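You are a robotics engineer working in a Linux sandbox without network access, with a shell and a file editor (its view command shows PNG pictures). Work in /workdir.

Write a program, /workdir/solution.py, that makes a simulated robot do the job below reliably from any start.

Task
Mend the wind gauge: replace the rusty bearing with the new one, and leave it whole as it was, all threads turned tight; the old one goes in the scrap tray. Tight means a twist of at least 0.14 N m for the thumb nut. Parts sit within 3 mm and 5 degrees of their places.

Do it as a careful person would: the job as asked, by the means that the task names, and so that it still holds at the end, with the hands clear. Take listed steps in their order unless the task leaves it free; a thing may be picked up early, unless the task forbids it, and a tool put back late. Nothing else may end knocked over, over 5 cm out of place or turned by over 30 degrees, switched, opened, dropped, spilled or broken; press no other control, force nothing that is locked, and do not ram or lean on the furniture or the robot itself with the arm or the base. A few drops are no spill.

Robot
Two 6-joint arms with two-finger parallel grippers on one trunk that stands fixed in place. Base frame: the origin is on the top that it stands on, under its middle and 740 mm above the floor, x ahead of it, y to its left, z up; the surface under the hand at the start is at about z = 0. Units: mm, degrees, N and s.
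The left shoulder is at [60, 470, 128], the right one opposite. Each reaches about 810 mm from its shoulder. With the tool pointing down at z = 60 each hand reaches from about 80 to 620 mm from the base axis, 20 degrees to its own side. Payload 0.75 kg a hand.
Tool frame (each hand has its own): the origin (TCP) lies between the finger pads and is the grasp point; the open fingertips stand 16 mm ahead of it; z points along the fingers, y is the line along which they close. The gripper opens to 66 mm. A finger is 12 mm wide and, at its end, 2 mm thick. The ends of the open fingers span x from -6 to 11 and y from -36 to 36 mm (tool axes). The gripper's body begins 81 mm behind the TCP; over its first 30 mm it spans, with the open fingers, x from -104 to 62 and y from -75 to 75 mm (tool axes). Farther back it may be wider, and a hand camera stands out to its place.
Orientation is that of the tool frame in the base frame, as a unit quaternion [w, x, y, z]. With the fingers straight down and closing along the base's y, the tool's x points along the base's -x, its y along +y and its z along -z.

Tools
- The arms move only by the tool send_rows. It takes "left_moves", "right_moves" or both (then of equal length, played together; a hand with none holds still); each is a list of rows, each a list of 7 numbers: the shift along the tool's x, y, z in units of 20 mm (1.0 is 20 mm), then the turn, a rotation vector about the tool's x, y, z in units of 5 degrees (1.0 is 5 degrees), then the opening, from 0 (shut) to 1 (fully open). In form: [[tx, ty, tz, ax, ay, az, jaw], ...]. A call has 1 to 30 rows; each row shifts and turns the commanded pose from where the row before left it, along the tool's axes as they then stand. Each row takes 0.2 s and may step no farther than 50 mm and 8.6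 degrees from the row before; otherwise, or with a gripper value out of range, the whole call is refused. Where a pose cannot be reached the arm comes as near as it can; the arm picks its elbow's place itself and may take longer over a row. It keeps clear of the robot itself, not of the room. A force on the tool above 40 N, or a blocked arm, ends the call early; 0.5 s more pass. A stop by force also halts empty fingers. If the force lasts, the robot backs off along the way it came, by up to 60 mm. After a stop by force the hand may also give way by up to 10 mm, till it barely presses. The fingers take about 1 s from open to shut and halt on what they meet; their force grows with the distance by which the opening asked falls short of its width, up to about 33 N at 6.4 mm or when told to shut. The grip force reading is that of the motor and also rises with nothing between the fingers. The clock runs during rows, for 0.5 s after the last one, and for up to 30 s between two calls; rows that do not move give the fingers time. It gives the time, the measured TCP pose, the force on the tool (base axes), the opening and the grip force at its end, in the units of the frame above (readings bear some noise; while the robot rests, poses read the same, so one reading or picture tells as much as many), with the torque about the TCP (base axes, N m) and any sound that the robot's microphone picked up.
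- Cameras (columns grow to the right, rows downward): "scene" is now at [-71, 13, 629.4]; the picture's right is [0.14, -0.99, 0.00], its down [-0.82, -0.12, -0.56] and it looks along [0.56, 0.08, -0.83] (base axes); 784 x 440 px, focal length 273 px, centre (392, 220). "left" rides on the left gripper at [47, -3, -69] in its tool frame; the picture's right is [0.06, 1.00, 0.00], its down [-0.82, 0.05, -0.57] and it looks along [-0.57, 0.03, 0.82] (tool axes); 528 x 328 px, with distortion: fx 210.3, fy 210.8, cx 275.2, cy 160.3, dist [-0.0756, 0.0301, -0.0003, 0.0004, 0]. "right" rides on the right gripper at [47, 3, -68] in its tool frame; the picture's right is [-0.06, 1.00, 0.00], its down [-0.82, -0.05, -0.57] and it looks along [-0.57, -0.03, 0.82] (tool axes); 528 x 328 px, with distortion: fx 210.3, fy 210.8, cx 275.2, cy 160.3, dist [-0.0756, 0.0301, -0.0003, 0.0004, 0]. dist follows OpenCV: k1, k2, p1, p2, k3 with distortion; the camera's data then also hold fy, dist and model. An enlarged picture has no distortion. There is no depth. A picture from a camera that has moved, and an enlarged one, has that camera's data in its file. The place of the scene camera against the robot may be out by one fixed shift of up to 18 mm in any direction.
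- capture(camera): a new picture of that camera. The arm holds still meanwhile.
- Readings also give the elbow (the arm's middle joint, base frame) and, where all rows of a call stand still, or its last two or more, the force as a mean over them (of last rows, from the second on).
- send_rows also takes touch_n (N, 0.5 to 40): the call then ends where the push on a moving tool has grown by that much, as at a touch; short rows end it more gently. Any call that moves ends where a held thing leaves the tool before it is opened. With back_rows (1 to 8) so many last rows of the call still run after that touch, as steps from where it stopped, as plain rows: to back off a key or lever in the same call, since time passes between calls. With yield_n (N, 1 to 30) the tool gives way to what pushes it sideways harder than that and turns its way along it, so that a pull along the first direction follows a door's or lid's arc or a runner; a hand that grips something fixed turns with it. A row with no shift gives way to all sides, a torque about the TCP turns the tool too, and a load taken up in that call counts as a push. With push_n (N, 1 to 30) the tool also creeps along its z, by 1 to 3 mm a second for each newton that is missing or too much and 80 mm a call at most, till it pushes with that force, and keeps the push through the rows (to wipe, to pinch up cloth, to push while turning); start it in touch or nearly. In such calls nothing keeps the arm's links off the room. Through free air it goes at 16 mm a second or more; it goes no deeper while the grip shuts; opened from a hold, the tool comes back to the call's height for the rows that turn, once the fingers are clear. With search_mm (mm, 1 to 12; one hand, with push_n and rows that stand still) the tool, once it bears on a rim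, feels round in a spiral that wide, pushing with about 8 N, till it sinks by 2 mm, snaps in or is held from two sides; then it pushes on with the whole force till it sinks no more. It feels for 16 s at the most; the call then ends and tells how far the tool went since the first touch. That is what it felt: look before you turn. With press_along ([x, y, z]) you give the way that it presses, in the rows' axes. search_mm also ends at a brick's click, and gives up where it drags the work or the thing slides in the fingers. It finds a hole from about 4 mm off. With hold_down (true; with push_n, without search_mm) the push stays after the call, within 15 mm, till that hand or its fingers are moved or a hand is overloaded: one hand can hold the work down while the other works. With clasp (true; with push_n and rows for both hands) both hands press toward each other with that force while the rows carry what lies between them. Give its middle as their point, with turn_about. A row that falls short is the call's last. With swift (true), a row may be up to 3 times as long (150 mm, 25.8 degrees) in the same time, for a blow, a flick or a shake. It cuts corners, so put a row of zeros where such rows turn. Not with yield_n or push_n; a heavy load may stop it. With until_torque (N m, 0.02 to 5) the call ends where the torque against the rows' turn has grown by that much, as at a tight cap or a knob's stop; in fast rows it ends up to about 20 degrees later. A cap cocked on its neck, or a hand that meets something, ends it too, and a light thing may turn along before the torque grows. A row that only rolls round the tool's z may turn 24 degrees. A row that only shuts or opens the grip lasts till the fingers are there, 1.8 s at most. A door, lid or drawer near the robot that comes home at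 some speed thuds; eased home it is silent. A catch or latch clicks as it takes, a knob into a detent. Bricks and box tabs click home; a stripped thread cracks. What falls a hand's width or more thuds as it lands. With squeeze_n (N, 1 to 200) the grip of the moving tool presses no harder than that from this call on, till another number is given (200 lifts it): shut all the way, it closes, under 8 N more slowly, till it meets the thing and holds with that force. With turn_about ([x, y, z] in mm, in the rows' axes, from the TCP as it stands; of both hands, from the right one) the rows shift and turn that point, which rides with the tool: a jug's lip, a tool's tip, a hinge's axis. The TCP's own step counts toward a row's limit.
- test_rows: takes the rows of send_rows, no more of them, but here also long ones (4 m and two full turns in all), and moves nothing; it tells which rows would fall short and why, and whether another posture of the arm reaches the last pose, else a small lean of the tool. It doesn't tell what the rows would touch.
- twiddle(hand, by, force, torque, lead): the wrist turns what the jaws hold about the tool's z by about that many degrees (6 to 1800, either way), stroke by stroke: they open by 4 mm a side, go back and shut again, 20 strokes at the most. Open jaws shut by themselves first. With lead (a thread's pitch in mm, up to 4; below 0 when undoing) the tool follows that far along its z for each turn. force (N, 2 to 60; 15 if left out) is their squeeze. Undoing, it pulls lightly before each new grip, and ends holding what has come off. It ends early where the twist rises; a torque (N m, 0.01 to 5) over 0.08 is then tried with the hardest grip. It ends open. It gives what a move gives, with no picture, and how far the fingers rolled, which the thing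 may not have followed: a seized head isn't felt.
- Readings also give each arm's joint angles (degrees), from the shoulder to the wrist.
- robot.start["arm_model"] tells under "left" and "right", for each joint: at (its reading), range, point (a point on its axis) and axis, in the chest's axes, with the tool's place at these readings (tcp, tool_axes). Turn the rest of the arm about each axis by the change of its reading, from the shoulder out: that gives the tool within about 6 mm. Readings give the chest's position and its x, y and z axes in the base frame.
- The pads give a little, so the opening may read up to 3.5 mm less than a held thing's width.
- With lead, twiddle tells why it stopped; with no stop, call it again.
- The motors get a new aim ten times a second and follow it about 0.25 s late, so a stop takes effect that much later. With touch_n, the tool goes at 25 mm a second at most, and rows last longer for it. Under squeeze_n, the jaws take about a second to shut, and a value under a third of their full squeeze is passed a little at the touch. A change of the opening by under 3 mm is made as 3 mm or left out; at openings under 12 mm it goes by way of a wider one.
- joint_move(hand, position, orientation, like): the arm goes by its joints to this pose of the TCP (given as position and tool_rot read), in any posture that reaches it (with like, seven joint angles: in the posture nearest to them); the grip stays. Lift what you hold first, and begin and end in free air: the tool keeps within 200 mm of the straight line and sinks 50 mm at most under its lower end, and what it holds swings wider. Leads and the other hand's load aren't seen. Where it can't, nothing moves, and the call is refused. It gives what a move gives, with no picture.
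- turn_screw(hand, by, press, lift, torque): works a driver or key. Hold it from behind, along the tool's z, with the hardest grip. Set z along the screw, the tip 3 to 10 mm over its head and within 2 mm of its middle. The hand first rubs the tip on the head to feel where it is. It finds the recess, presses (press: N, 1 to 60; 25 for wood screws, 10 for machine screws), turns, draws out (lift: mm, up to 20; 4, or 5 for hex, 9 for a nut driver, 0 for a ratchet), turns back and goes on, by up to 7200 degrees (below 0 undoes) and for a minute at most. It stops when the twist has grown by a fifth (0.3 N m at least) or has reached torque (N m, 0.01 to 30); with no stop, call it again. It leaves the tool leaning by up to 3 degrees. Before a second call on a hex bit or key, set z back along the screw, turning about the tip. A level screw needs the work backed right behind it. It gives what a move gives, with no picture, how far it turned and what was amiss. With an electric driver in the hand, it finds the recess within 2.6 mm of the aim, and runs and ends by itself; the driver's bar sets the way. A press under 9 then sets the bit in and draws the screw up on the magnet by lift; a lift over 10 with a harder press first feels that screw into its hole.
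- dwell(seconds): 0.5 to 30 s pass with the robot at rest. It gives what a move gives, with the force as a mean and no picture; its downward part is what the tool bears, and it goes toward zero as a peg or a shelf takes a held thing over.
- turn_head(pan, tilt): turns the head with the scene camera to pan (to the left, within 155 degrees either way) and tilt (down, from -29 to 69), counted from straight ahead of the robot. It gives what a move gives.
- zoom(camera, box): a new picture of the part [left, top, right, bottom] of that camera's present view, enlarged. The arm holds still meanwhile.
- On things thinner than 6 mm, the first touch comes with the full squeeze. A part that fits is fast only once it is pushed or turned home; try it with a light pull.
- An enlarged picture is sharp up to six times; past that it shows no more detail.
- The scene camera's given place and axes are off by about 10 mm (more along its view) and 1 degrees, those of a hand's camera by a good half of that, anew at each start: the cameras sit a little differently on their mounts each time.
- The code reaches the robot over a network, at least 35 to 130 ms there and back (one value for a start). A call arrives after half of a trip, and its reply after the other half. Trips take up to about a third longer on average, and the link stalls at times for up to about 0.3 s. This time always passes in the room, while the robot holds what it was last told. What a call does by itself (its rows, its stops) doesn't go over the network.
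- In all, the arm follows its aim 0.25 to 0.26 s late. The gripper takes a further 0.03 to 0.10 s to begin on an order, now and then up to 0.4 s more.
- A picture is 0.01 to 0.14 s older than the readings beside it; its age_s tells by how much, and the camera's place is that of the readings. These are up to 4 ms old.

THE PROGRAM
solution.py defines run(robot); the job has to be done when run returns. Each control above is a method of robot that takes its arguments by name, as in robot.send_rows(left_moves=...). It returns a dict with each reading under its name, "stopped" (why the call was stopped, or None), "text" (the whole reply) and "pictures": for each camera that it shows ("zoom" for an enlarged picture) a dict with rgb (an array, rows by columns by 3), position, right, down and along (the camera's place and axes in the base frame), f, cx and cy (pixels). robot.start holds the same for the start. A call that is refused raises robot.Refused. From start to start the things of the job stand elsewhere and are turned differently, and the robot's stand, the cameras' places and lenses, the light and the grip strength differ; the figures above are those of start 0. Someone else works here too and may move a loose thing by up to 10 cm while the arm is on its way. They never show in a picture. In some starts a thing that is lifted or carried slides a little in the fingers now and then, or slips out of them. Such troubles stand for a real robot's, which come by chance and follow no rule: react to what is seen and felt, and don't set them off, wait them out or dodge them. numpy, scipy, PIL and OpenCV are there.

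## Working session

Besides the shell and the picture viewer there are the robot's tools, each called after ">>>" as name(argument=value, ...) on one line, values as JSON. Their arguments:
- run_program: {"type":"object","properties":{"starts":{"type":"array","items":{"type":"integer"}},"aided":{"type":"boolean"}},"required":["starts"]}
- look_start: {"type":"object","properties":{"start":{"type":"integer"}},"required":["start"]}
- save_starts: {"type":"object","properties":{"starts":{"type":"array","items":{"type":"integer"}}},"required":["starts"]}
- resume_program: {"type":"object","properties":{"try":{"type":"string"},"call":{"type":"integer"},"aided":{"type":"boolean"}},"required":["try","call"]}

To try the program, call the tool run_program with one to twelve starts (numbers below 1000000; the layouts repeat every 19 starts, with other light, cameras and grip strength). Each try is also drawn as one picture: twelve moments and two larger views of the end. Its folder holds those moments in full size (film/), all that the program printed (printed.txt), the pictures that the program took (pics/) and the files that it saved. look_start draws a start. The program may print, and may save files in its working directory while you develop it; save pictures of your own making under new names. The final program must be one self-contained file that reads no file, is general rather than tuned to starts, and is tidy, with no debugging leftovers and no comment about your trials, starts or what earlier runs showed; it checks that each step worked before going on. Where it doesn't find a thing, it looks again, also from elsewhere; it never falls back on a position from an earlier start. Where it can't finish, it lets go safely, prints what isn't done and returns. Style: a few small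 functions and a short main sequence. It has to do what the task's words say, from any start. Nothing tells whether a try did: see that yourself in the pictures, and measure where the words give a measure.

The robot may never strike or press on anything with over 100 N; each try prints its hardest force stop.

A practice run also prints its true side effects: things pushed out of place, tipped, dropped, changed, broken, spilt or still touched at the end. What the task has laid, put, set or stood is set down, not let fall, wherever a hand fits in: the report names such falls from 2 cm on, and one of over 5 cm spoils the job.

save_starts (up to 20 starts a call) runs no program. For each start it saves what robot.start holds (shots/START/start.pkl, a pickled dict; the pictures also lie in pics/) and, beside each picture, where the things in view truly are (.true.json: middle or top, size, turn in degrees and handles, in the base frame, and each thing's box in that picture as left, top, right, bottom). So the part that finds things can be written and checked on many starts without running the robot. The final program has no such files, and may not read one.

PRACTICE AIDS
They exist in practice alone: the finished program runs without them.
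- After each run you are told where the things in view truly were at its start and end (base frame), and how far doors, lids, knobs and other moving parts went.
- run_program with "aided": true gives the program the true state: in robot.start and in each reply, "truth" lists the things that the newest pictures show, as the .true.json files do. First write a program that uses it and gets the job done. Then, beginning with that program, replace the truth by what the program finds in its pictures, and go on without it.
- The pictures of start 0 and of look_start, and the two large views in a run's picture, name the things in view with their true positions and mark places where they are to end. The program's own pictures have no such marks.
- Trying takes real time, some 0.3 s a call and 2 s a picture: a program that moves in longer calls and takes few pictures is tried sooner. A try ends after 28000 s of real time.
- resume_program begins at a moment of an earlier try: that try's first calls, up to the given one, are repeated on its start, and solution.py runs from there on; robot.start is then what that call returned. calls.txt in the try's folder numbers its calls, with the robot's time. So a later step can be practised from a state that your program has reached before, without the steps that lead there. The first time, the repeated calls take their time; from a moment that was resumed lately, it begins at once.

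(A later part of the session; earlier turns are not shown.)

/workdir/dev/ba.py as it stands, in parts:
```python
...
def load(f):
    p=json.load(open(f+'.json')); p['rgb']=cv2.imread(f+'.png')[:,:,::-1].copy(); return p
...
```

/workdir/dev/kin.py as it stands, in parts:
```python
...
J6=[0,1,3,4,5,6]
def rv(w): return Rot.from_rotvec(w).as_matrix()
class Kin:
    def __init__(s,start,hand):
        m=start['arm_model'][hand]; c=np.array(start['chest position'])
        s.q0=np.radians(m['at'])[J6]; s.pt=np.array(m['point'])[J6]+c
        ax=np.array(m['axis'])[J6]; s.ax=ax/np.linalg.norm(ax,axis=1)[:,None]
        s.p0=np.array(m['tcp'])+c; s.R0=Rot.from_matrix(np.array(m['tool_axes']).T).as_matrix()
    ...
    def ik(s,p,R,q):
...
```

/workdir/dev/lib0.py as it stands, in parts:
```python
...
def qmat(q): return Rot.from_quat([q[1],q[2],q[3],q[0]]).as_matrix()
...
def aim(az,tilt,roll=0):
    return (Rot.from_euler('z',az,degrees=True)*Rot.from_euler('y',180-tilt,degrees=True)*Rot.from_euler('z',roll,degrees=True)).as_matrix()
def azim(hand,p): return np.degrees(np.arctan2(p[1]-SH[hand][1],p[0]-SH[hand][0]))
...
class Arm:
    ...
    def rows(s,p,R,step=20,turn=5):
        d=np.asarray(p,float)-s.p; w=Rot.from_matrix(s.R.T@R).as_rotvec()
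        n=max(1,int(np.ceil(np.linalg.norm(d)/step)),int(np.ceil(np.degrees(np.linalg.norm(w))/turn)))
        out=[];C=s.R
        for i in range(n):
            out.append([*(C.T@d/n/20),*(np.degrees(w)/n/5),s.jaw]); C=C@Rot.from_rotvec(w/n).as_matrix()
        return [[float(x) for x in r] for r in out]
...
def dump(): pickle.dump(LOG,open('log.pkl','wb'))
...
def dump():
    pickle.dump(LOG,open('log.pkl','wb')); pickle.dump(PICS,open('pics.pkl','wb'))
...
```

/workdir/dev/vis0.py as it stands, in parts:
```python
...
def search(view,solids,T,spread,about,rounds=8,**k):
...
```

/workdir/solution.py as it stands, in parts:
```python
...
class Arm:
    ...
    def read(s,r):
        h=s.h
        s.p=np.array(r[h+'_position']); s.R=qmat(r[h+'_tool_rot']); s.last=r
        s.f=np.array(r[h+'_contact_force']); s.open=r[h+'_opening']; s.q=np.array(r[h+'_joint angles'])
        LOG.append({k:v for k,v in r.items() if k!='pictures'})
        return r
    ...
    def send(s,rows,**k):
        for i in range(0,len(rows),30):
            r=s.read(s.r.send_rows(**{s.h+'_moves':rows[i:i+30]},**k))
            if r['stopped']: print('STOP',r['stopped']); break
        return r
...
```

View /workdir/pics/m.png

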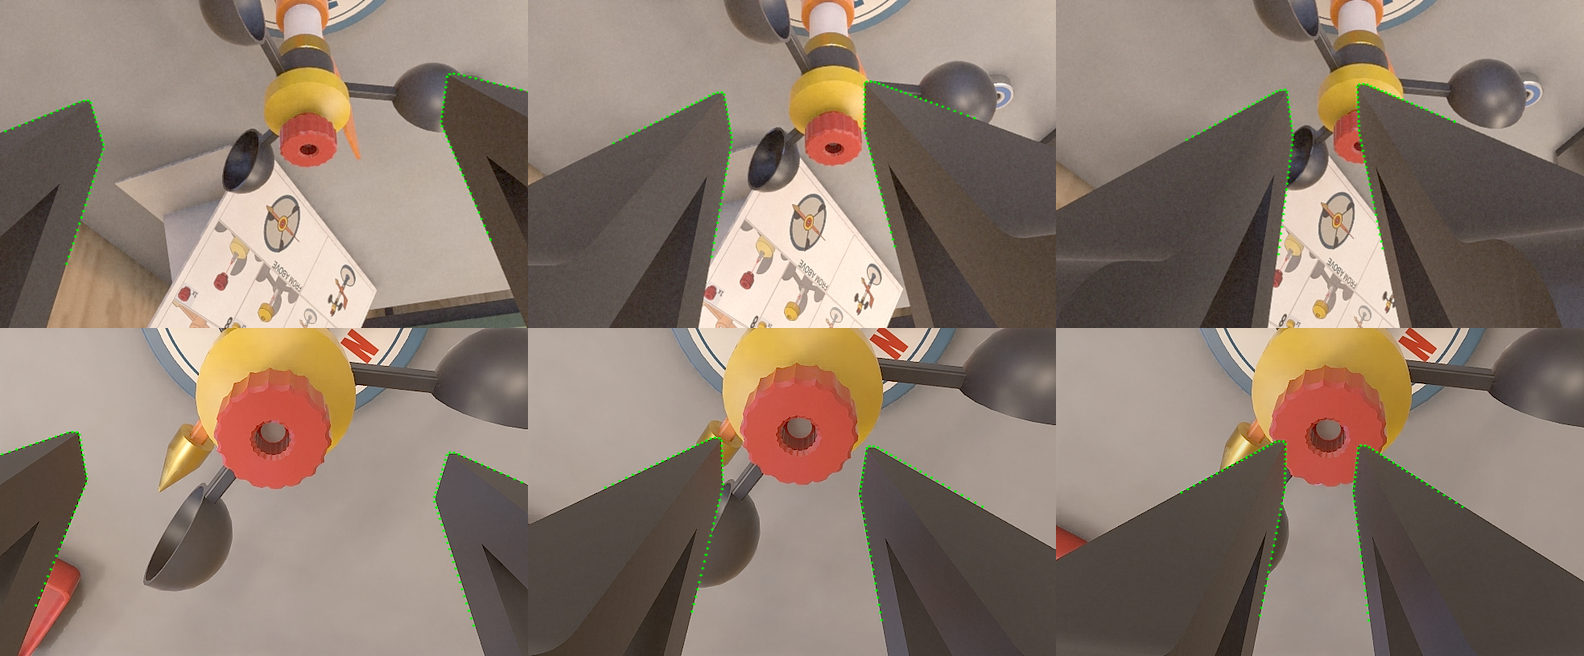

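```bash
cd /workdir; cat > dev/a3b.py <<'EOF'
import sys; sys.path.insert(0,'dev')
from kin import *; from lib0 import *
import pickle
from scipy.optimize import least_squares
for run in ['005_start4','005_start16']:
  log=pickle.load(open(f'runs/{run}/log.pkl','rb')); rows=pickle.load(open(f'runs/{run}/rows.pkl','rb'))
  for r in log:
      ex=[l for l in r['text'].split('\n') if not l.startswith(('left_','right_','time_s','chest','head','left joints','right joints'))]
      if ex: print(run,r['time_s'],ex,r['left_position'])
  for h in ('left','right'):
    K=Kin(log[0],h); rr=[x for x in rows if x[0]==h][:-1]
    if run.endswith('16') and h=='left': rr=rr[:12]
    def sim(x):
        p,R=K.p0+x[:3],rv(x[3:6]/200)@K.R0; o=[];prev=K.q0
        for hh,rs,k,i in rr:
            for r in rs: p=p+R@np.array(r[:3])*20; R=R@rv(np.radians(np.array(r[3:6])*5))
            r=log[i]; q0=np.radians(r[h+'_joint angles'])[J6]; q=K.ik(np.array(r[h+'_position']),qmat(r[h+'_tool_rot']),q0); qc=K.ik(p,R,q)
            o.append((np.degrees(qc-q),np.degrees(q-prev),not np.any(np.array(rs)[:,:6]))); prev=q
        return o
    o=sim(np.zeros(6)); E=np.array([a[0] for a in o]); D=np.array([a[1] for a in o]); S=np.array([a[2] for a in o])
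    up=[np.median(E[D[:,j]>.25,j]) for j in range(6)]; dn=[np.median(E[D[:,j]<-.25,j]) for j in range(6)]
    sd=[np.r_[E[D[:,j]>.25,j]-up[j],E[D[:,j]<-.25,j]-dn[j]].std() for j in range(6)]
    print(run,h,'d',(np.array(up)-dn)/2,'bias',(np.array(up)+dn)/2,'sd',np.array(sd),'creep',np.abs(D[S]).mean(0))
EOF
python3 dev/a3b.py
```

```text
005_start4 left d [0.38 0.29 0.64 0.16 0.19 0.24] bias [-0.05  0.1  -0.49  0.23  0.17  0.07] sd [0.25 0.17 0.18 0.5  0.21 0.55] creep [0.1  0.03 0.07 0.23 0.13 0.21]
005_start4 right d [0.24 0.63 0.5  0.3  0.15 0.49] bias [-0.21 -0.87 -0.2   1.27 -0.37 -0.64] sd [0.14 0.14 0.21 0.4  0.22 0.42] creep [0.02 0.02 0.05 0.19 0.09 0.16]
005_start16 96.2 ["left hand out of reach, approached as far as the arm can: row 2 (row 2: the arm would meet the robot's body; short by 7.0 mm and 3.0 degrees)"] [180.3, 109.5, 285.9]
005_start16 left d [0.35 0.37 0.6  0.3  0.1  0.16] bias [-0.36 -0.46 -0.41  1.36 -0.3  -0.74] sd [0.17 0.3  0.16 0.42 0.16 0.48] creep [0.06 0.26 0.28 0.03 0.25 0.32]
005_start16 right d [0.34 0.5  0.61 0.32 0.17 0.24] bias [-0.24 -0.42 -0.45  1.   -0.33 -0.46] sd [0.15 0.1  0.31 0.46 0.24 0.5 ] creep [0.05 0.03 0.05 0.18 0.09 0.15]
```

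```bash
cd /workdir; cat > dev/e4.py <<'EOF'
import time
def run(robot):
    L=Arm(robot,'left'); out=[]
    def test(p,R):
        rows=L.rows(np.array([p[0],p[1],300.]),R,step=1e4,turn=1e4)
        rows.append([*map(float,R.T@np.array([0,0,p[2]-300.])/20),0,0,0,1])
        return robot.test_rows(left_moves=rows)
    r=test((180,110,20),aim(-70,45)); print({k:v for k,v in r.items()})
    r=test((250,110,20),aim(-70,45)); print(r['text'])
    t=time.time()
    for tilt,z in ((0,20),(30,20)):
        print('tilt',tilt,'z',z)
        for x in range(320,-121,-40):
            s=''
            for y in range(440,-1,-40):
                p=(x,y,z); r=test(p,aim(azim('left',p),tilt)); out.append((tilt,p,r['text']))
                tx=r['text']; s+=' '+('.' if 'short' not in tx or 'no row' in tx.lower() else 'B' if 'body' in tx else 'x')
            print(f'{x:5d}',s)
    pickle.dump(out,open('t.pkl','wb'))
EOF
cat dev/lib0.py dev/e4.py > solution.py
```

```text
(no output)
```

>>> run_program(starts=[16])

```text
start 16: the program ran to its end; ended at 23 s after 290 calls; force stops 0; side effects: none; picture: runs/006_start16/film.png
truly, at the start (base frame, mm): new bearing middle [129.0, 256.0, 7.0], turned -90.0 degrees; wind vane middle [226.0, 16.0, 97.0], turned -90.0 degrees; long spacer middle [226.0, 10.0, 114.0], turned -90.0 degrees; brass bush middle [226.0, 10.0, 136.0], turned -90.0 degrees; cup rotor middle [224.0, -5.0, 162.0], turned -90.0 degrees; rain hood middle [226.0, 10.0, 174.0], turned -90.0 degrees; thumb nut middle [226.0, 10.0, 192.0], turned -90.0 degrees; rusty bearing middle [226.0, 10.0, 67.0], turned -90.0 degrees; scrap tray top [176.0, -320.0, 4.0], turned -90.0 degrees; leaflet middle [440.0, 367.0, 133.0], turned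 -94.0 degrees; scrap tray middle [176.0, -320.0, 15.0], turned -90.0 degrees
truly, at the end (base frame, mm): new bearing middle [129.0, 256.0, 7.0], turned -90.0 degrees; wind vane middle [226.0, 16.0, 97.0], turned -90.0 degrees; long spacer middle [226.0, 10.0, 114.0], turned -90.0 degrees; brass bush middle [226.0, 10.0, 136.0], turned -90.0 degrees; cup rotor middle [224.0, -5.0, 162.0], turned -90.0 degrees; rain hood middle [226.0, 10.0, 174.0], turned -90.0 degrees; thumb nut middle [226.0, 10.0, 192.0], turned -90.0 degrees; rusty bearing middle [226.0, 10.0, 67.0], turned -90.0 degrees; scrap tray top [176.0, -320.0, 4.0], turned -90.0 degrees; leaflet middle [440.0, 367.0, 133.0], turned -94.0 degrees; scrap tray middle [176.0, -320.0, 15.0], turned -90.0 degrees
{'stopped': None, 'text': "left hand would fall short: row 2 (row 2: the arm can't take that pose from this posture; short by 66.0 mm and 0.0 degrees; another posture of the arm reaches the last pose)", 'left hand would fall short': "row 2 (row 2: the arm can't take that pose from this posture; short by 66.0 mm and 0.0 degrees; another posture of the arm reaches the last pose)", 'pictures': {}}
every row is in reach
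tilt 0 z 20
  320  . . . . . . . . . . x x
  280  . . . . . . . . . . x x
  240  . . . . . . . . . . . x
  200  . . . . . . . . . . . x
  160  B B . . . . . . . . B B
  120  B B B . . . B B B B B B
   80  B B B B B B B B B B B B
   40  B B B B B B B B B B B B
    0  B B B B B B B B B B B B
  -40  B B B B B B B B B B B B
  -80  B B B B B B B B B B B B
 -120  B B B B B B B B B B B B
tilt 30 z 20
  320  . . . . . . . . . . . .
  280  . . . . . . . . . . . .
  240  B B . . . . . . . . . .
  200  B B B B . . . . . . . .
  160  B B B B . . . . . . B B
  120  x x B B B . B B B B B B
   80  x x B B B B B B B B B B
   40  x x x B B B B B B B B B
    0  x x B B B B B B B B B B
  -40  x x B B B B B B B B B B
  -80  x x B B B B B B B B B B
 -120  x x x B B B B B B B B B
```

```bash
cd /workdir; d=$(ls -d runs/* | tail -1); head -c 1500 $d/printed.txt; python3 -c "
import pickle,re,collections
o=pickle.load(open('$d/t.pkl','rb'))
c=collections.Counter(re.sub(r'[-\d.]+','#',t) for _,_,t in o)
for k,v in c.most_common(8): print(v,k[:400])"
```

```text
{'stopped': None, 'text': "left hand would fall short: row 2 (row 2: the arm can't take that pose from this posture; short by 66.0 mm and 0.0 degrees; another posture of the arm reaches the last pose)", 'left hand would fall short': "row 2 (row 2: the arm can't take that pose from this posture; short by 66.0 mm and 0.0 degrees; another posture of the arm reaches the last pose)", 'pictures': {}}
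every row is in reach
tilt 0 z 20
  320  . . . . . . . . . . x x
  280  . . . . . . . . . . x x
  240  . . . . . . . . . . . x
  200  . . . . . . . . . . . x
  160  B B . . . . . . . . B B
  120  B B B . . . B B B B B B
   80  B B B B B B B B B B B B
   40  B B B B B B B B B B B B
    0  B B B B B B B B B B B B
  -40  B B B B B B B B B B B B
  -80  B B B B B B B B B B B B
 -120  B B B B B B B B B B B B
tilt 30 z 20
  320  . . . . . . . . . . . .
  280  . . . . . . . . . . . .
  240  B B . . . . . . . . . .
  200  B B B B . . . . . . . .
  160  B B B B . . . . . . B B
  120  x x B B B . B B B B B B
   80  x x B B B B B B B B B B
   40  x x x B B B B B B B B B
    0  x x B B B B B B B B B B
  -40  x x B B B B B B B B B B
  -80  x x B B B B B B B B B B
 -120  x x x B B B B B B B B B
102 every row is in reach
99 left hand would fall short: row #, # (row #: the arm would meet the robot's body; short by # mm and # degrees; no clear posture reaches the last pose from here)
43 left hand would fall short: row #, # (row #: the arm would meet the robot's body; short by # mm and # degrees; no clear posture reaches the last pose from here; it does with the tool turned by [#, #, #] degrees about the base axes)
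13 left hand would fall short: row #, # (row #: joint # at its end (# is at the shoulder); short by # mm and # degrees; no clear posture reaches the last pose from here)
12 left hand would fall short: row # (row #: the arm would meet the robot's body; short by # mm and # degrees; no clear posture reaches the last pose from here; it does with the tool turned by [#, #, #] degrees about the base axes)
8 left hand would fall short: row # (row #: the arm would meet the robot's body; short by # mm and # degrees; no clear posture reaches the last pose from here)
4 left hand would fall short: row # (row #: joint # at its end (# is at the shoulder); short by # mm and # degrees; another posture of the arm reaches the last pose)
3 left hand would fall short: row #, # (row #: the arm can't take that pose from this posture; short by # mm and # degrees; no clear posture reaches the last pose from here)
```

```bash
cd /workdir; d=$(ls -d runs/* | tail -1); python3 -c "
import pickle,re,collections
o=pickle.load(open('$d/t.pkl','rb'))
for tilt in (0,30):
  print(tilt, list(range(440,-1,-40)))
  for x in range(240,-121,-40):
    s=''
    for t,p,tx in o:
        if t==tilt and p[0]==x:
            m=re.search(r'short: (row [\d, ]+)\(.*short by ([\d.]+) mm and ([\d.]+)',tx)
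            s+=('%10s'%('.' if not m else ('*' if ',' in m[1] else '')+m[2][:-2]+'/'+m[3][:-2]+('T' if 'turned' in tx else '')))
    print('%5d'%x,s)
for t,p,tx in o:
    if t==0 and 'turned' in tx and p[0] in (40,80,160): print(p,tx[tx.index('turned'):][:30],end='; ')
"
```

```text
0 [440, 400, 360, 320, 280, 240, 200, 160, 120, 80, 40, 0]
  240          .         .         .         .         .         .         .         .         .         .         .      31/4
  200          .         .         .         .         .         .         .         .         .         .         .      14/2
  160       83/0     32/0T         .         .         .         .         .         .         .         .      *7/1    *25/4T
  120      101/0      88/0     30/0T         .         .         .     *8/2T    *23/5T    *37/8T   *54/10T   *71/12T   *92/16T
   80      140/0      87/0      *9/3    *19/6T    *30/9T   *42/12T   *57/14T   *72/17T   *88/19T  *105/21T  *125/23T   *146/25
   40     *30/14    *38/15    *48/17   *60/19T   *72/21T   *85/23T   *99/25T  *116/27T   *134/28   *151/30   *172/32   *191/33
    0     *69/35    *77/32    *87/32    *98/32   *111/34   *125/34   *140/35   *157/37   *174/37   *193/39   *212/40   *234/41
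  -40    *108/52   *116/49   *126/46   *136/45   *150/45   *163/45   *178/45   *194/45   *213/47   *232/47   *253/48   *273/49
  -80    *148/65   *155/62   *164/59   *175/57   *187/56   *201/55   *216/54   *233/54   *250/54   *270/55   *290/55   *311/55
 -120    *188/75   *195/73   *203/69   *213/67   *225/65   *238/64   *254/63   *271/62   *288/62   *307/61   *326/61   *347/61
30 [440, 400, 360, 320, 280, 240, 200, 160, 120, 80, 40, 0]
  240      29/0T     28/0T         .         .         .         .         .         .         .         .         .         .
  200      57/0T     41/0T     29/0T     23/0T         .         .         .         .         .         .         .         .
  160       92/0      73/0     52/0T     29/0T         .         .         .         .         .         .      *7/1    *28/5T
  120      *31/7     *13/4      65/0     34/0T     20/0T         .     *8/2T    *23/5T    *39/8T   *56/11T   *76/14T   *97/17T
   80     *52/15    *38/13      *4/1     *12/4    *23/7T   *36/10T   *52/13T   *69/16T   *87/20T  *107/22T  *127/25T   *150/27
   40     *93/44    *74/30     *16/6    *33/11   *53/16T   *71/20T   *90/23T  *108/26T  *129/28T  *150/31T   *171/33   *194/35
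    0    *139/71   *117/49    *31/12    *60/20   *84/26T  *106/30T  *126/32T   *147/35   *167/38   *189/39   *211/41   *234/43
  -40    *178/85   *161/67    *64/24    *93/31   *117/36   *139/39   *162/42   *183/44   *204/46   *226/47   *248/48   *273/50
  -80    *216/95   *201/80   *104/38   *130/43   *153/47   *175/49   *197/51   *219/52   *240/53   *262/54   *286/55   *308/56
 -120   *254/103   *240/90   *209/73   *169/53   *191/56   *212/58   *233/58   *254/59   *275/60   *298/61   *321/62   *343/62
(160, 400, 20) turned by [9.0, 12.0, 0.0] deg; (160, 0, 20) turned by [-3.0, 15.0, 0.0] de; (80, 320, 20) turned by [-2.0, 15.0, 0.0] de; (80, 280, 20) turned by [-2.0, 15.0, 0.0] de; (80, 240, 20) turned by [-1.0, 15.0, 0.0] de; (80, 200, 20) turned by [-1.0, 15.0, 0.0] de; (80, 160, 20) turned by [-1.0, 15.0, 0.0] de; (80, 120, 20) turned by [-2.0, 30.0, 0.0] de; (80, 80, 20) turned by [-2.0, 30.0, 0.0] de; (80, 40, 20) turned by [-1.0, 30.0, 0.0] de; (40, 320, 20) turned by [4.0, 30.0, 0.0] deg; (40, 280, 20) turned by [3.0, 30.0, 0.0] deg; (40, 240, 20) turned by [3.0, 30.0, 0.0] deg; (40, 200, 20) turned by [2.0, 30.0, 0.0] deg; (40, 160, 20) turned by [2.0, 30.0, 0.0] deg; 
```

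```bash
cd /workdir
cat > dev/main.py <<'EOF'
"""Mend the wind gauge: strip the mast, swap the bearing, build the gauge up again.

The motors' readings are some millimetres and degrees off, so each hand takes its true
pose from its camera, by fitting the outlines of the gauge and its parts to the picture.
Lengths are in mm, poses are 4 x 4 matrices in the base frame.
"""
import cv2
import numpy as np
from numpy.linalg import inv, norm
from scipy.spatial.transform import Rotation


class Trouble(Exception):
    """A step did not work."""


# ---------------------------------------------------------------- geometry

def pose(p=(0, 0, 0), R=np.eye(3)):
    T = np.eye(4)
    T[:3, :3], T[:3, 3] = R, p
    return T


def rotation(vector):
    return cv2.Rodrigues(np.array(vector, float))[0]


def turn(axis, degrees):
    return pose(R=rotation(np.radians(degrees) * np.eye(3)["xyz".index(axis)]))


def up(height):
    return pose((0, 0, height))


def apply(T, points):
    return np.asarray(points, float) @ T[:3, :3].T + T[:3, 3]


def nudge(T, twist):
    """T shifted and turned by a twist in its own axes."""
    return T @ pose(twist[:3], rotation(twist[3:]))


def twist_between(A, B):
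    D = inv(A) @ B
    return np.r_[D[:3, 3], Rotation.from_matrix(D[:3, :3]).as_rotvec()]


def wrap(degrees, period=360):
    return (degrees + period / 2) % period - period / 2


def heading(vector):
    return np.degrees(np.arctan2(vector[1], vector[0]))


def lean(T):
    """The angle between a pose's z and the upright."""
    return np.degrees(np.arccos(np.clip(T[2, 2], -1, 1)))


def spread(shift, angle):
    """Standard deviations of a twist, from mm and degrees."""
    return np.diag(np.r_[np.ones(3) * shift, np.ones(3) * np.radians(angle)])


# ---------------------------------------------------------------- shapes

class Solid:
    """A solid of revolution about its frame's z, from an (r, z) profile."""

    def __init__(self, colour, profile, frame=np.eye(4)):
        self.colour, self.profile, self.frame = colour, np.array(profile, float), frame
        self.low = self.profile[:, 1].min() - 1
        cells = np.rint((self.profile - [0, self.low]) * 5).astype(np.int32)
        grid = cv2.fillPoly(np.zeros(cells.max(0)[::-1] + 6, np.uint8), [cells], 1)
        self.grid = cv2.erode(grid, np.ones((3, 3), np.uint8)) > 0

    def contains(self, P):
        r = np.rint(np.hypot(P[..., 0], P[..., 1]) * 5).astype(int)
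        z = np.rint((P[..., 2] - self.low) * 5).astype(int)
        return self.grid[np.clip(z, 0, len(self.grid) - 1), np.minimum(r, self.grid.shape[1] - 1)]

    def outline(self, eye, step):
        """Points and directions on the rims, and on the flanks as seen from the eye."""
        pieces = []
        for (r, z), (r1, z1) in zip(self.profile, np.roll(self.profile, -1, 0)):
            if r > 0 and self.colour != "cup" or z == 0 and r > 0:
                t = np.linspace(0, 2 * np.pi, int(np.clip(6.3 * r / step, 12, 120)), endpoint=False)
                pieces.append(np.c_[r * np.cos(t), r * np.sin(t), z + 0 * t, -np.sin(t), np.cos(t), 0 * t])
            if z1 - z > 1 and r + r1 > 0:
                graze = (r + (r1 - r) / (z1 - z) * (eye[2] - z)) / (norm(eye[:2]) + 1e-6)
                for side in (1, -1) if abs(graze) < 1 else ():
                    t = np.arctan2(eye[1], eye[0]) + side * np.arccos(graze)
                    pieces.append(line((r * np.cos(t), r * np.sin(t), z), (r1 * np.cos(t), r1 * np.sin(t), z1), step))
        return np.vstack(pieces)

    def skin(self, count):
        """Points spread over the surface."""
        rng = np.random.default_rng(0)
        a, b = self.profile, np.roll(self.profile, -1, 0)
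        area = norm(b - a, axis=1) * (a[:, 0] + b[:, 0])
        i = rng.choice(len(a), count, p=area / area.sum())
        r, z = (a[i] + (b - a)[i] * rng.uniform(0.1, 0.9, (count, 1))).T
        t = rng.uniform(0, 2 * np.pi, count)
        return np.c_[r * np.cos(t), r * np.sin(t), z]


class Wire:
    """The edges of a thin or dark thing, as a chain of corners."""
    colour, frame = None, np.eye(4)

    def __init__(self, corners):
        self.corners = np.array(corners, float)

    def contains(self, P):
        return np.zeros(P.shape[:-1], bool)

    def outline(self, eye, step):
        return np.vstack([line(a, b, step) for a, b in zip(self.corners, self.corners[1:])])


def line(a, b, step):
    a, b = np.array(a), np.array(b)
    count = max(2, int(1.5 * norm(b - a) / step))
    k = (np.arange(count)[:, None] + 0.5) / count
    return np.c_[a + k * (b - a), np.tile((b - a) / norm(b - a), (count, 1))]


def ring(colour, radius, height):
    return Solid(colour, [(BORE, 0), (radius, 0), (radius, height), (BORE, height)])


def rotor_arm(angle):
    arc = np.radians(np.arange(0, 91, 15))
    cup = np.c_[np.r_[0, 19.5 * np.cos(arc)], np.r_[0, 19.5 * np.sin(arc)]]
    frame = turn("z", angle) @ up(19.5)
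    return [Solid("cup", cup, frame @ pose((65, 0, 0)) @ turn("x", -90)),
            Solid("black", [(0, 17), (3, 17), (3, 47), (0, 47)], frame @ pose((0, 2, 0)) @ turn("y", 90))]


def fingers(gap):
    edge = np.array([(10, 12.6, -9), (5.1, 1.55, 16), (5.1, 0, 16), (-5.1, 0, 16), (-13.4, 2.2, -9)])
    return [Wire((edge + [0, gap / 2, 0]) * [1, side, 1]) for side in (1, -1)]


def in_fingers(P, gap):
    x, y, back = P[..., 0], np.abs(P[..., 1]) - gap / 2, 17 - P[..., 2]
    return (back > 0) & (y > -0.7) & (y < 2.5 + 0.5 * back) & (x > -6 - 0.35 * back) & (x < 6 + 0.25 * back)


class Part:
    """A thing of the job. Its frame has the origin under its middle and z along its bore."""

    def __init__(self, name, shapes, seat=0, width=0, grip=0, tilts=(), radius=None, period=None):
        self.name, self.shapes, self.seat = name, shapes, seat
        self.width, self.grip, self.tilts = width, grip, tilts
        self.radius, self.period = radius or width / 2, period
        self.height = shapes[0].profile[:, 1].max()
        self.pose = self.home = None


BORE = 6
MAST_TOP = 196


def make_parts():
    along = up(12) @ turn("y", 90)
    base = [Solid("blue", [(0, 0), (80, 0), (80, 6), (76, 10), (69.4, 10), (69.4, 9), (24, 9), (24, 10),
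                           (14, 23.5), (14, 60), (0, 60)]),
            Solid("white", [(24, 9), (69.4, 9), (69.4, 10), (24, 10)]),
            Solid("steel", [(0, 60), (5, 60), (5, 184), (4, 184), (4, MAST_TOP), (0, MAST_TOP)])]
    seal = Solid("seal", [(8.6, 13), (15, 13), (15, 14.05), (8.6, 14.05)])
    vane = [ring("orange", 16, 24),
            Solid("orange", [(0, 16), (5, 16), (5, 67), (0, 67)], along),
            Solid("orange", [(0, -55), (5, -55), (5, -16), (0, -16)], along),
            Solid("brass", [(0, 67), (9, 67), (10, 78), (1, 106), (0, 106)], along),
            Wire([(-52, 0, 17), (-85, 0, 46), (-118, 0, 46), (-106, 0, 4), (-60, 0, 4)])]
    rotor = [ring("black", 16, 24)] + rotor_arm(0) + rotor_arm(120) + rotor_arm(240)
    hood = Solid("yellow", [(BORE, 0), (22, 0), (22, 10.2), (7.5, 16), (BORE, 16)])
    nut = Solid("red", [(4.3, 0), (9, 0), (9, 5.5), (13.8, 5.5), (13.8, 16.6), (4.3, 16.6)])
    return [Part("base", base, radius=80),
            Part("new bearing", [ring("steel", 17.5, 14), seal], 60, 35, 3, (30, 35, 40)),
            Part("rusty bearing", [ring("rust", 17.5, 14)], 60, 35, 3, (30, 35, 40)),
            Part("vane", vane, 74, 32, 6, (30, 35, 40), 118, 360),
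            Part("spacer", [ring("white", 11, 32)], 98, 22, 14, (15, 25, 35)),
            Part("bush", [ring("brass", 15, 12)], 130, 30, 2.5, (15, 25, 35)),
            Part("rotor", rotor, 142, 32, 4, (20,), 88, 120),
            Part("hood", [hood], 166, 44, 2.5, (10, 20, 30)),
            Part("nut", [nut], 184, 28, 5, (0,))]


# ---------------------------------------------------------------- seeing

# Mean and deviation of log(R/G), log(B/G) and log brightness, against the table's grey.
COLOURS = {
    "blue": ((-0.42, 0.22, -0.45), (0.2, 0.15, 0.5)),
    "seal": ((-0.5, 0.5, -0.2), (0.2, 0.2, 0.5)),
    "white": ((0.03, -0.02, 0.45), (0.08, 0.1, 0.2)),
    "rust": ((0.43, -0.13, -0.6), (0.15, 0.12, 0.4)),
    "orange": ((0.73, -0.78, -0.35), (0.2, 0.35, 0.5)),
    "brass": ((0.28, -0.9, -0.5), (0.15, 0.4, 0.5)),
    "yellow": ((0.18, -1.08, -0.25), (0.12, 0.35, 0.5)),
    "red": ((1.03, 0.05, -0.55), (0.25, 0.2, 0.5)),
    "black": ((-0.05, 0.05, -1.1), (0.15, 0.2, 0.35)),
    "cup": ((-0.05, 0.05, -1.1), (0.15, 0.2, 0.35)),
}
RAY_STEPS = np.cumsum(np.minimum(0.5 * 1.13 ** np.arange(60), 4))


class View:
    """A picture without distortion, with its camera's pose and what may stand in the way."""

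    def __init__(self, picture, camera, blockers=(), tool=None, gap=0):
        self.rgb, self.f = picture["rgb"], picture["f"]
        self.centre = np.array([picture["cx"], picture["cy"]]) - 0.5
        self.size = np.array(self.rgb.shape[1::-1])
        self.camera, self.blockers, self.tool, self.gap = camera, list(blockers), tool, gap
        self.image = cv2.GaussianBlur(self.rgb.astype(np.float32), (0, 0), 0.7)
        log = np.log(self.image + 10)
        tint = np.dstack([log[..., 0] - log[..., 1], log[..., 2] - log[..., 1], log.mean(2)])
        grey = (np.abs(tint[..., 0] - 0.1) < 0.15) & (np.abs(tint[..., 1] + 0.06) < 0.15) & (np.abs(tint[..., 2] - 4.7) < 0.5)
        self.tint = tint - (np.median(tint[grey], 0) if grey.mean() > 0.03 else np.float32([0.1, -0.06, 4.8]))

    def project(self, P):
        """Pixels of points given in the camera's frame."""
        return self.centre + self.f * P[..., :2] / P[..., 2:]

    def on_plane(self, pixels, height):
        """The places at a height that the pixels show."""
        pixels = np.atleast_2d(pixels)
        rays = np.c_[(pixels - self.centre) / self.f, np.ones(len(pixels))] @ self.camera[:3, :3].T
        return self.camera[:3, 3] + rays * ((height - self.camera[2, 3]) / rays[:, 2:])

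    def likeness(self, colour):
        mean, deviation = np.float32(COLOURS[colour])
        return 1 / (1 + ((((self.tint - mean) / deviation) ** 2).sum(2) / 4) ** 2)

    def visible(self, P, own):
        pixels = self.project(P)
        seen = (P[:, 2] > 5) & (pixels > 4).all(1) & (pixels < self.size - 5).all(1)
        distance = norm(P[seen], axis=1)[:, None]
        rays = (P[seen] / distance)[:, None]
        near = rays * np.maximum(distance - RAY_STEPS, 15)[..., None]
        hidden = np.zeros(len(rays), bool)
        for shape, T in own + [(s, inv(self.camera) @ T) for shapes, T in self.blockers for s in shapes]:
            hidden |= shape.contains(apply(inv(T @ shape.frame), near)).any(1)
        if self.tool is not None:
            close = rays * np.minimum(np.arange(20, 110, 2), distance - 0.5)[..., None]
            hidden |= in_fingers(apply(inv(self.tool), close), self.gap).any(1)
        seen[seen] = ~hidden
        return seen

    def edges(self, shapes, T, spacing):
        """Visible outline points of shapes at T in the camera's frame, and their normals in the picture."""
        found = []
        for shape in shapes:
            F = T @ shape.frame
            outline = shape.outline(inv(F)[:3, 3], spacing * norm(F[:3, 3]) / self.f)
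            found.append(np.c_[apply(F, outline[:, :3]), outline[:, 3:] @ F[:3, :3].T])
        found = np.vstack(found)
        P, D = np.hsplit(found[self.visible(found[:, :3], [(s, T) for s in shapes])], 2)
        tangents = self.project(P + 0.01 * D) - self.project(P)
        return P, tangents[:, ::-1] * [1, -1] / (norm(tangents, axis=1, keepdims=True) + 1e-12)

    def patches(self, shapes, T):
        """Visible surface points of the coloured shapes, and their colours."""
        shapes_with_colour = [s for s in shapes if s.colour in COLOURS]
        P = np.vstack([np.zeros((0, 3))] + [apply(T @ s.frame, s.skin(120)) for s in shapes_with_colour])
        colours = np.repeat([s.colour for s in shapes_with_colour], 120)
        seen = self.visible(P, [(s, T) for s in shapes])
        return P[seen], colours[seen]

    def nearest_edges(self, P, normals, sigma):
        """For each outline point, the way to the picture's edge along its normal, and how clear that is."""
        s = np.arange(-np.ceil(2.5 * sigma + 2), np.ceil(2.5 * sigma + 2) + 0.1, 0.5)
        across = self.project(P)[:, None] + s[:, None] * normals[:, None]
        colour = sum(sample(self.image, across + k * (normals[:, None, ::-1] * [1, -1])) for k in range(-2, 3)) / 5
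        slope = norm(colour[:, 2:] - colour[:, :-2], axis=2)
        before, here, after = slope[:, :-2], slope[:, 1:-1], slope[:, 2:]
        clear = (here >= before) * (here > after) * here ** 2 / (here ** 2 + 25)
        best = np.arange(len(P)), np.argmax(clear * np.exp(-0.5 * (s[2:-2] / sigma) ** 2), 1)
        offset = 0.25 * (before - after)[best] / np.minimum((before - 2 * here + after)[best], -1e-6)
        return s[2:-2][best[1]] + np.clip(offset, -0.25, 0.25), clear[best]


def sample(image, pixels):
    values = cv2.remap(image, pixels.astype(np.float32), None, cv2.INTER_LINEAR)
    return values.reshape(*pixels.shape[:2], -1)


def search(view, shapes, T, S):
    """Coarse search for the z that lays the shapes, at T nudged by S z, on their edges and colours."""
    rng = np.random.default_rng(0)
    P, normals = view.edges(shapes, T, 7)
    patches, colours = view.patches(shapes, T)
    if len(P) < 12:
        return np.zeros(S.shape[1])
    gx, gy = (cv2.Sobel(view.image, -1, *order) / 8 for order in ((1, 0), (0, 1)))
    grain = np.dstack([(gx * gx - gy * gy).sum(2), 2 * (gx * gy).sum(2)])
    grain /= norm(grain, axis=2, keepdims=True) + 25
    wanted = np.c_[normals[:, 0] ** 2 - normals[:, 1] ** 2, 2 * normals[:, 0] * normals[:, 1]]
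    maps = {colour: view.likeness(colour) for colour in set(colours)}
    local = apply(inv(T), np.vstack([P, patches]))
    mean, cov = np.zeros(S.shape[1]), np.eye(S.shape[1])
    for _ in range(8):
        Z = rng.multivariate_normal(mean, cov, 700)
        twists = Z @ S.T
        moved = local @ Rotation.from_rotvec(twists[:, 3:]).as_matrix().transpose(0, 2, 1) + twists[:, None, :3]
        pixels = view.project(apply(T, moved))
        blur = np.clip(0.25 * np.median(pixels.std(0)), 1, 6)
        score = (sample(cv2.GaussianBlur(grain, (0, 0), blur), pixels[:, :len(P)]) * wanted).sum(2).mean(1) * blur ** 0.5
        for colour, likeness in maps.items():
            spots = pixels[:, len(P):][:, colours == colour]
            score += sample(cv2.GaussianBlur(likeness, (0, 0), blur), spots).sum((1, 2)) / len(patches)
        best = Z[np.argsort(0.005 * (Z ** 2).sum(1) - score)[:50]]
        mean, cov = best.mean(0), 0.85 * np.cov(best.T) + 0.15 * cov
    return mean


class Fit:
    """The shapes fitted to a view, from the pose T in the camera's frame and a twist S z with z about 1."""

    def __init__(self, view, shapes, T, S):
        z = search(view, shapes, T, S)
        z = z + search(view, shapes, nudge(T, S @ z), 0.25 * S) * 0.25
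        self.quality = self.colour = 0
        for sigma in (3, 2, 1.5, 1, 1):
            self.pose = nudge(T, S @ z)
            P, normals = view.edges(shapes, self.pose, 4)
            if len(P) < 12:
                return
            miss, clear = view.nearest_edges(P, normals, sigma)
            slopes = view.f * np.c_[normals, -(normals * P[:, :2]).sum(1) / P[:, 2]] / P[:, 2:] @ self.pose[:3, :3]
            J = np.c_[slopes, np.cross(apply(inv(self.pose), P), slopes)] @ S
            trust = clear * min(1, 60 / len(P)) / ((0.5 * sigma) ** 2 + (0.2 * view.f / P[:, 2]) ** 2)
            step = np.zeros(len(z))
            for _ in range(6):
                weighted = J.T * trust / (1 + (2 * (miss - J @ step) / sigma) ** 2) ** 2
                self.cov = inv(weighted @ J + np.eye(len(z)))
                step = self.cov @ (weighted @ miss - z)
            z = z + step
        self.z, self.pose = z, nudge(T, S @ z)
        self.quality = np.mean(clear * (np.abs(miss - J @ step) < 1.2))
        patches, colours = view.patches(shapes, self.pose)
        self.colour = sum(sample(view.likeness(c), view.project(patches[colours == c])[None]).sum()
                          for c in set(colours)) / len(colours) if len(colours) else 1

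    def good(self, quality=0.4):
        return self.quality > quality and self.colour > 0.35


def camera_pose(picture):
    axes = np.array([picture["right"], picture["down"], picture["along"]]).T
    return pose(picture["position"], Rotation.from_matrix(axes).as_matrix())


def enlarge(robot, name, lens, camera, points, margin):
    """An enlarged picture of the points, with a margin round them."""
    P = apply(inv(camera), points)
    size = np.array(lens["rgb"].shape[1::-1])
    pixels = np.clip([lens["cx"], lens["cy"]] + lens["f"] * P[:, :2] / np.maximum(P[:, 2:], 10), 0, size)
    pad = max(lens["f"] * margin / np.maximum(P[:, 2], 30).min(), size[1] / 16)
    box = np.r_[np.maximum(pixels.min(0) - pad, 0), np.minimum(pixels.max(0) + pad, size)]
    return robot.zoom(camera=name, box=[int(v) for v in box])["pictures"]["zoom"]


def hull(shapes, T):
    """Some points that span the shapes."""
    return np.vstack([apply(T @ s.frame, s.outline(np.array([1e3, 0, 0]), 15)[:, :3]) for s in shapes])


# ---------------------------------------------------------------- arms

UPPER_ARM, FOREARM, HAND = np.array([59.55, 0, 300]), 300, 199.75
JOINT_RANGE = np.array([(-75, 75), (-100, 67), (6, 172), (-165, 165), (12, 122), (-165, 165)])
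DEAD_BAND = np.array([0.3, 0.35, 0.55, 0.25, 0.15, 0.25])
STILL = np.array([0.04, 0.04, 0.04, 0.15, 0.08, 0.15])
FULL_OPENING = 66
FLIP = turn("y", 180)


def hand_pose(position, yaw, tilt, roll=0):
    """The tool pointing down, then swung toward the heading yaw by tilt, its camera underneath."""
    return pose(position) @ turn("z", yaw) @ turn("y", -tilt) @ turn("x", roll) @ FLIP


class Arm:
    """One arm: its joints, the error of its readings as its camera has found it, and its moves."""

    def __init__(self, robot, side):
        self.robot, self.side, self.held, self.hold = robot, side, None, None
        model = robot.start["arm_model"][side]
        self.shoulder = np.add(model["point"][1], robot.start["chest position"])
        self.signs = np.array([1, 1, 1, 1, 1, 1]) if side == "right" else np.array([-1, 1, 1, -1, 1, -1])
        self.error = np.zeros(9)
        self.doubt = np.diag(np.r_[1, 1, 1.5, 2.5, 2.5, 2.5, 15, 15, 2] ** 2)
        self.read(robot.start)
        self.lens = robot.start["pictures"][side]
        self.given_mount = self.mount = inv(self.reading) @ camera_pose(self.lens)
        self.order, self.bias, self.band = self.q.copy(), np.zeros(6), DEAD_BAND.copy()
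        self.jaw = FULL_OPENING

    def frames(self, q):
        """The poses of the shoulder, the elbow, the wrist and the tool."""
        shoulder = pose(self.shoulder) @ turn("z", q[0]) @ turn("y", q[1])
        elbow = shoulder @ pose(UPPER_ARM) @ turn("y", q[2])
        wrist = elbow @ up(FOREARM) @ turn("z", q[3]) @ turn("y", q[4])
        return shoulder, elbow, wrist, wrist @ turn("z", q[5]) @ up(HAND)

    def tool(self, q=None, error=None):
        """The true pose of the tool."""
        q, error = self.q if q is None else q, self.error if error is None else error
        return pose(error[6:]) @ self.frames(q + error[:6])[3]

    def joints(self, T):
        """The joint readings that bring the tool truly to T, or None."""
        x, y, z = apply(T, (0, 0, -HAND)) - self.shoulder - self.error[6:]
        upper, span = norm(UPPER_ARM), norm([x, y, z])
        if span > upper + FOREARM - 4:
            return None
        crook = np.degrees(np.arctan2(UPPER_ARM[0], UPPER_ARM[2]))
        bend = np.arccos((span ** 2 - upper ** 2 - FOREARM ** 2) / (2 * upper * FOREARM))
        lift = np.arctan2(np.hypot(x, y), z) - np.arctan2(FOREARM * np.sin(bend), upper + FOREARM * np.cos(bend))
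        q = [heading((x, y)), np.degrees(lift) - crook, np.degrees(bend) + crook]
        W = (turn("z", q[0]) @ turn("y", q[1] + q[2])).T @ T
        q = np.r_[q, heading(W[:2, 2]), lean(W), heading((-W[2, 0], W[2, 1]))] - self.error[:6]
        return q if np.all((q > JOINT_RANGE[:, 0]) & (q < JOINT_RANGE[:, 1])) else None

    def read(self, reply):
        w, x, y, z = reply[self.side + "_tool_rot"]
        self.q = np.delete(reply[self.side + "_joint angles"], 2) * self.signs
        self.opening = reply[self.side + "_opening"]
        self.sharpen(pose(reply[self.side + "_position"], Rotation.from_quat([x, y, z, w]).as_matrix()))

    def sharpen(self, reading):
        """Refine the rounded joint readings by the finer reading of the tool's pose."""
        self.reading, rough = reading, self.frames(self.q)[3]
        scale = np.array([1, 1, 1, 150, 150, 150])
        J = np.array([twist_between(rough, self.frames(self.q + d)[3]) * scale for d in np.eye(6)]).T
        self.q = self.q + np.linalg.solve(J.T @ J + np.eye(6), J.T @ (twist_between(rough, reading) * scale))

    def call(self, method, **arguments):
        before = self.q
        reply = getattr(self.robot, method)(**arguments)
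        self.read(reply)
        self.doubt[:6, :6] += np.diag(np.minimum(0.003 + 0.004 * np.abs(self.q - before).max(), 0.2) * np.array([0.3, 0.3, 0.3, 1, 1, 1]))
        if reply["stopped"] or method != "send_rows" or "out of reach" in reply["text"]:
            self.order, self.bias = self.q.copy(), np.zeros(6)
        return reply

    def follow(self, path, free=True, **options):
        """Drive the joints along the path, each led by its friction's dead band."""
        rows, last, way = [], self.q.copy(), np.zeros(6)
        for q in path + path[-1:]:
            moving = np.abs(q - last) > STILL
            way, last = np.where(moving, np.sign(q - last), way), np.where(moving, q, last)
            order = np.where(moving, q + way * self.band + self.bias, self.order)
            step = twist_between(self.frames(self.order)[3], self.frames(order)[3])
            rows.append([*map(float, np.r_[step[:3] / 20, np.degrees(step[3:]) / 5]), self.jaw / FULL_OPENING])
            self.order = order
        for first in range(0, len(rows), 30):
            reply = self.call("send_rows", **{self.side + "_moves": rows[first:first + 30]}, **options)
            if reply["stopped"] or "out of reach" in reply["text"]:
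                return False
        if free:
            miss = (last - self.q) * np.abs(way)
            self.bias += 0.75 * miss
            self.band = np.clip(self.band + 0.25 * miss * way, 0.6 * DEAD_BAND, 1.8 * DEAD_BAND)
        return True

    def coordinates(self, T):
        yaw, pitch, roll = Rotation.from_matrix((T @ FLIP)[:3, :3]).as_euler("ZYX", degrees=True)
        outward = heading(apply(T, (0, 0, -HAND)) - self.shoulder)
        return np.r_[T[:3, 3], outward + wrap(yaw - outward), -pitch, roll]

    def path(self, A, B, step):
        """Joint readings along the straight way from A to B, or None."""
        a, b = self.coordinates(A), self.coordinates(B)
        count = int(max(norm((b - a)[:3]) / step, norm((b - a)[3:]) / 5)) + 1
        path = [self.joints(hand_pose(c[:3], *c[3:])) for c in np.linspace(a, b, count + 1)[1:]]
        return None if any(q is None for q in path) else path

    def move(self, T, step=20, **options):
        """Go straight to T; tells whether the arm got through."""
        path = self.path(self.tool(), T, step)
        if path is None:
            raise Trouble(f"the {self.side} arm can't reach {T[:3, 3].round()}")
        return self.follow(path, **options)

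    def settle(self, T, tolerance=0.6, step=10):
        """Go to T and make up for what the joints fell short."""
        for _ in range(5):
            self.move(T, step)
            if norm(self.tool()[:3, 3] - T[:3, 3]) < tolerance:
                break

    def set_jaw(self, opening):
        self.jaw = min(opening, FULL_OPENING)
        self.call("send_rows", **{self.side + "_moves": [[0, 0, 0, 0, 0, 0, self.jaw / FULL_OPENING]] * 2})

    def look(self, points, margin, blockers=()):
        picture = enlarge(self.robot, self.side, self.lens, self.tool() @ self.mount, points, margin)
        self.sharpen(camera_pose(picture) @ inv(self.given_mount))
        return View(picture, self.tool() @ self.mount, blockers, inv(self.mount), self.opening)

    def measure(self, view, shapes, T, own=np.zeros((6, 0))):
        """Fit shapes that stand near T, with a doubt of their own; correct the hand's error by it."""
        seen = inv(self.tool() @ self.mount) @ T
        effect = np.array([twist_between(seen, inv(self.tool(error=self.error + d) @ self.mount) @ T)
                           for d in np.eye(9) * 0.01]).T / 0.01
        root = np.linalg.cholesky(self.doubt)
        fit = Fit(view, shapes, seen, np.c_[effect @ root, own])
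        if not fit.good():
            return None
        self.error = self.error + root @ fit.z[:9]
        self.doubt = root @ fit.cov[:9, :9] @ root.T
        view.camera = self.tool() @ self.mount
        return view.camera @ fit.pose

    def find_fingers(self):
        """Find how the camera truly sits on the hand, from the open fingertips."""
        shapes = fingers(self.opening)
        view = self.look(hull(shapes, self.tool()), 2)
        view.tool = None
        fit = Fit(view, shapes, inv(self.given_mount), spread(3, 0.6))
        if fit.good(0.6):
            self.mount = inv(fit.pose)
        return fit.good(0.6)
EOF
cat > dev/hooks.py <<'EOF'

# ======== dev hooks ========
import pickle, time, traceback
np.set_printoptions(precision=2, suppress=True, linewidth=200)
TRACE=[]; FITS=[]; STATE={'n':0,'tag':'','t':0}
_LOGF=open('log.txt','w')
def log(*a): print(f"[{STATE['t']:.0f}s c{STATE['n']}]",*a,file=_LOGF,flush=True)
def tw(A,B):
    x=twist_between(A,B); return np.r_[x[:3],np.degrees(x[3:])]
class Spy:
    def __init__(s,r): s._r=r; s.start=r.start; s.Refused=r.Refused
    def __getattr__(s,m):
        def f(**k):
            STATE['n']+=1
            r=getattr(s._r,m)(**k); STATE['t']=r.get('time_s',STATE['t']); STATE['last']=r
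            if r.get('pictures') and r.get('truth'): STATE['truth']=r['truth']
            TRACE.append((STATE['n'],m,k,{a:b for a,b in r.items() if a!='pictures'}))
            ex=[l for l in r['text'].split('\n') if not l.startswith(('left_','right_','time_s','chest','head','left joints','right joints'))]
            if m not in('zoom','capture','test_rows') and (ex or r['stopped']): log('  !',m,r['stopped'],ex)
            return r
        return f
_fit=Fit.__init__
def _fit2(s,view,shapes,T,S):
    _fit(s,view,shapes,T,S)
    k=len(FITS); name='+'.join(dict.fromkeys(str(x.colour) for x in shapes))[:30]
    im=view.rgb[:,:,::-1].copy()
    for TT,col,sp in ((T,(255,0,255),12),(s.pose,(0,255,0),6)):
        P,_=view.edges(shapes,TT,sp)
        for u in view.project(P): cv2.circle(im,tuple(int(v) for v in np.rint(u*8)),6,col,-1,cv2.LINE_AA,3)
    cv2.putText(im,f'{k} q{s.quality:.2f} c{s.colour:.2f}',(3,im.shape[0]-6),0,0.5,(255,255,0))
    cv2.imwrite(f'fit{k:03d}.jpg',im,[1,85])
    FITS.append(dict(k=k,call=STATE['n'],name=name,f=view.f,centre=view.centre,camera=view.camera,tool=view.tool,gap=view.gap,T=T,S=S,pose=s.pose,q=s.quality,c=s.colour,png=cv2.imencode('.png',view.rgb)[1],arms={a.side:(a.q.copy(),a.error.copy(),a.mount.copy()) for a in ARMS},
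        blockers=[(getattr(sh[0],'colour',None),TT) for sh,TT in view.blockers]))
    log(f'  fit{k} {name} q={s.quality:.2f} c={s.colour:.2f} d={tw(T,s.pose)} |z|={norm(getattr(s,"z",0)):.1f}')
Fit.__init__=_fit2
ARMS=[]
_ai=Arm.__init__
def _ai2(s,*a): _ai(s,*a); ARMS.append(s)
Arm.__init__=_ai2
_mv=Arm.move
def _mv2(s,T,*a,**k):
    r=_mv(s,T,*a,**k); l=STATE['last']
    log(f'  move {s.side[0]} {s.coordinates(T).round(1)} miss {s.tool()[:3,3]-T[:3,3]} {norm(tw(s.tool(),T)[3:]):.1f}deg F {np.array(l.get(s.side+"_contact_force"))} o{s.opening}', '' if r else 'STOPPED')
    return r
Arm.move=_mv2
def tru(name):
    for t in STATE.get('truth',[]):
        if t['name'].endswith(name) and 'centre' in t: return t['centre'],t['yaw'],t['tilt']
_run=run
def run(robot):
    t0=time.time()
    try: _run(Spy(robot))
    except Exception: log(traceback.format_exc()); print(traceback.format_exc()[-600:])
    finally:
        pickle.dump(dict(trace=TRACE,fits=FITS,start={k:v for k,v in robot.start.items()}),open('trace.pkl','wb')); log('real',time.time()-t0,'cpu',time.process_time())
EOF
cat > dev/build.sh <<'EOF'
#!/bin/bash
cd /workdir; cat dev/main.py "$@" dev/hooks.py > solution.py; python3 -m py_compile solution.py && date
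EOF
chmod +x dev/build.sh
cat > dev/e5.py <<'EOF'

def run(robot):
    parts=make_parts(); base=parts[0]
    G=np.array([t['centre'] for t in robot.start['truth'] if t['name']=='thumb nut'][0]); G[2]=0
    import copy
    shapes=list(base.shapes[:2])
    for p in parts[2:]:
        for s in p.shapes:
            s=copy.copy(s); s.frame=up(p.seat)@s.frame; shapes.append(s)
    T=pose(G)@turn('z',-90)
    rng=np.random.default_rng(1)
    for side in ('left','right'):
        A=Arm(robot,side); home=A.tool(); az=heading(G-A.shoulder)
        cur=A.coordinates(home)
        A.move(hand_pose(cur[:3]-[0,0,20],0,10),25)
        n=0
        while n<22:
            tilt=rng.uniform(0,38); yaw=az+rng.uniform(-60,60)*(n>2); z=rng.uniform(250,300); d=rng.uniform(-20,130)
            H=hand_pose(G+[0,0,z]-d*turn('z',yaw)[:3,0],yaw,tilt)
            if A.path(A.tool(),H,20) is None or (side=='left' and H[0,3]>330 and H[1,3]>150): continue
            if n%2: A.settle(H,step=25)
            else: A.move(H,25)
            if n<2: A.mount=A.given_mount; A.find_fingers(); log('mount',tw(A.given_mount,A.mount))
            v=A.look(hull(shapes,T),15); A.doubt[:6,:6]+=np.eye(6)*0.3
            A.measure(v,shapes,T); log('err',A.error,'q',A.q,'band',A.band)
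            n+=1
        A.move(home,30)
EOF
dev/build.sh dev/e5.py
```

```text
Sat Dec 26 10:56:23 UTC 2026
```

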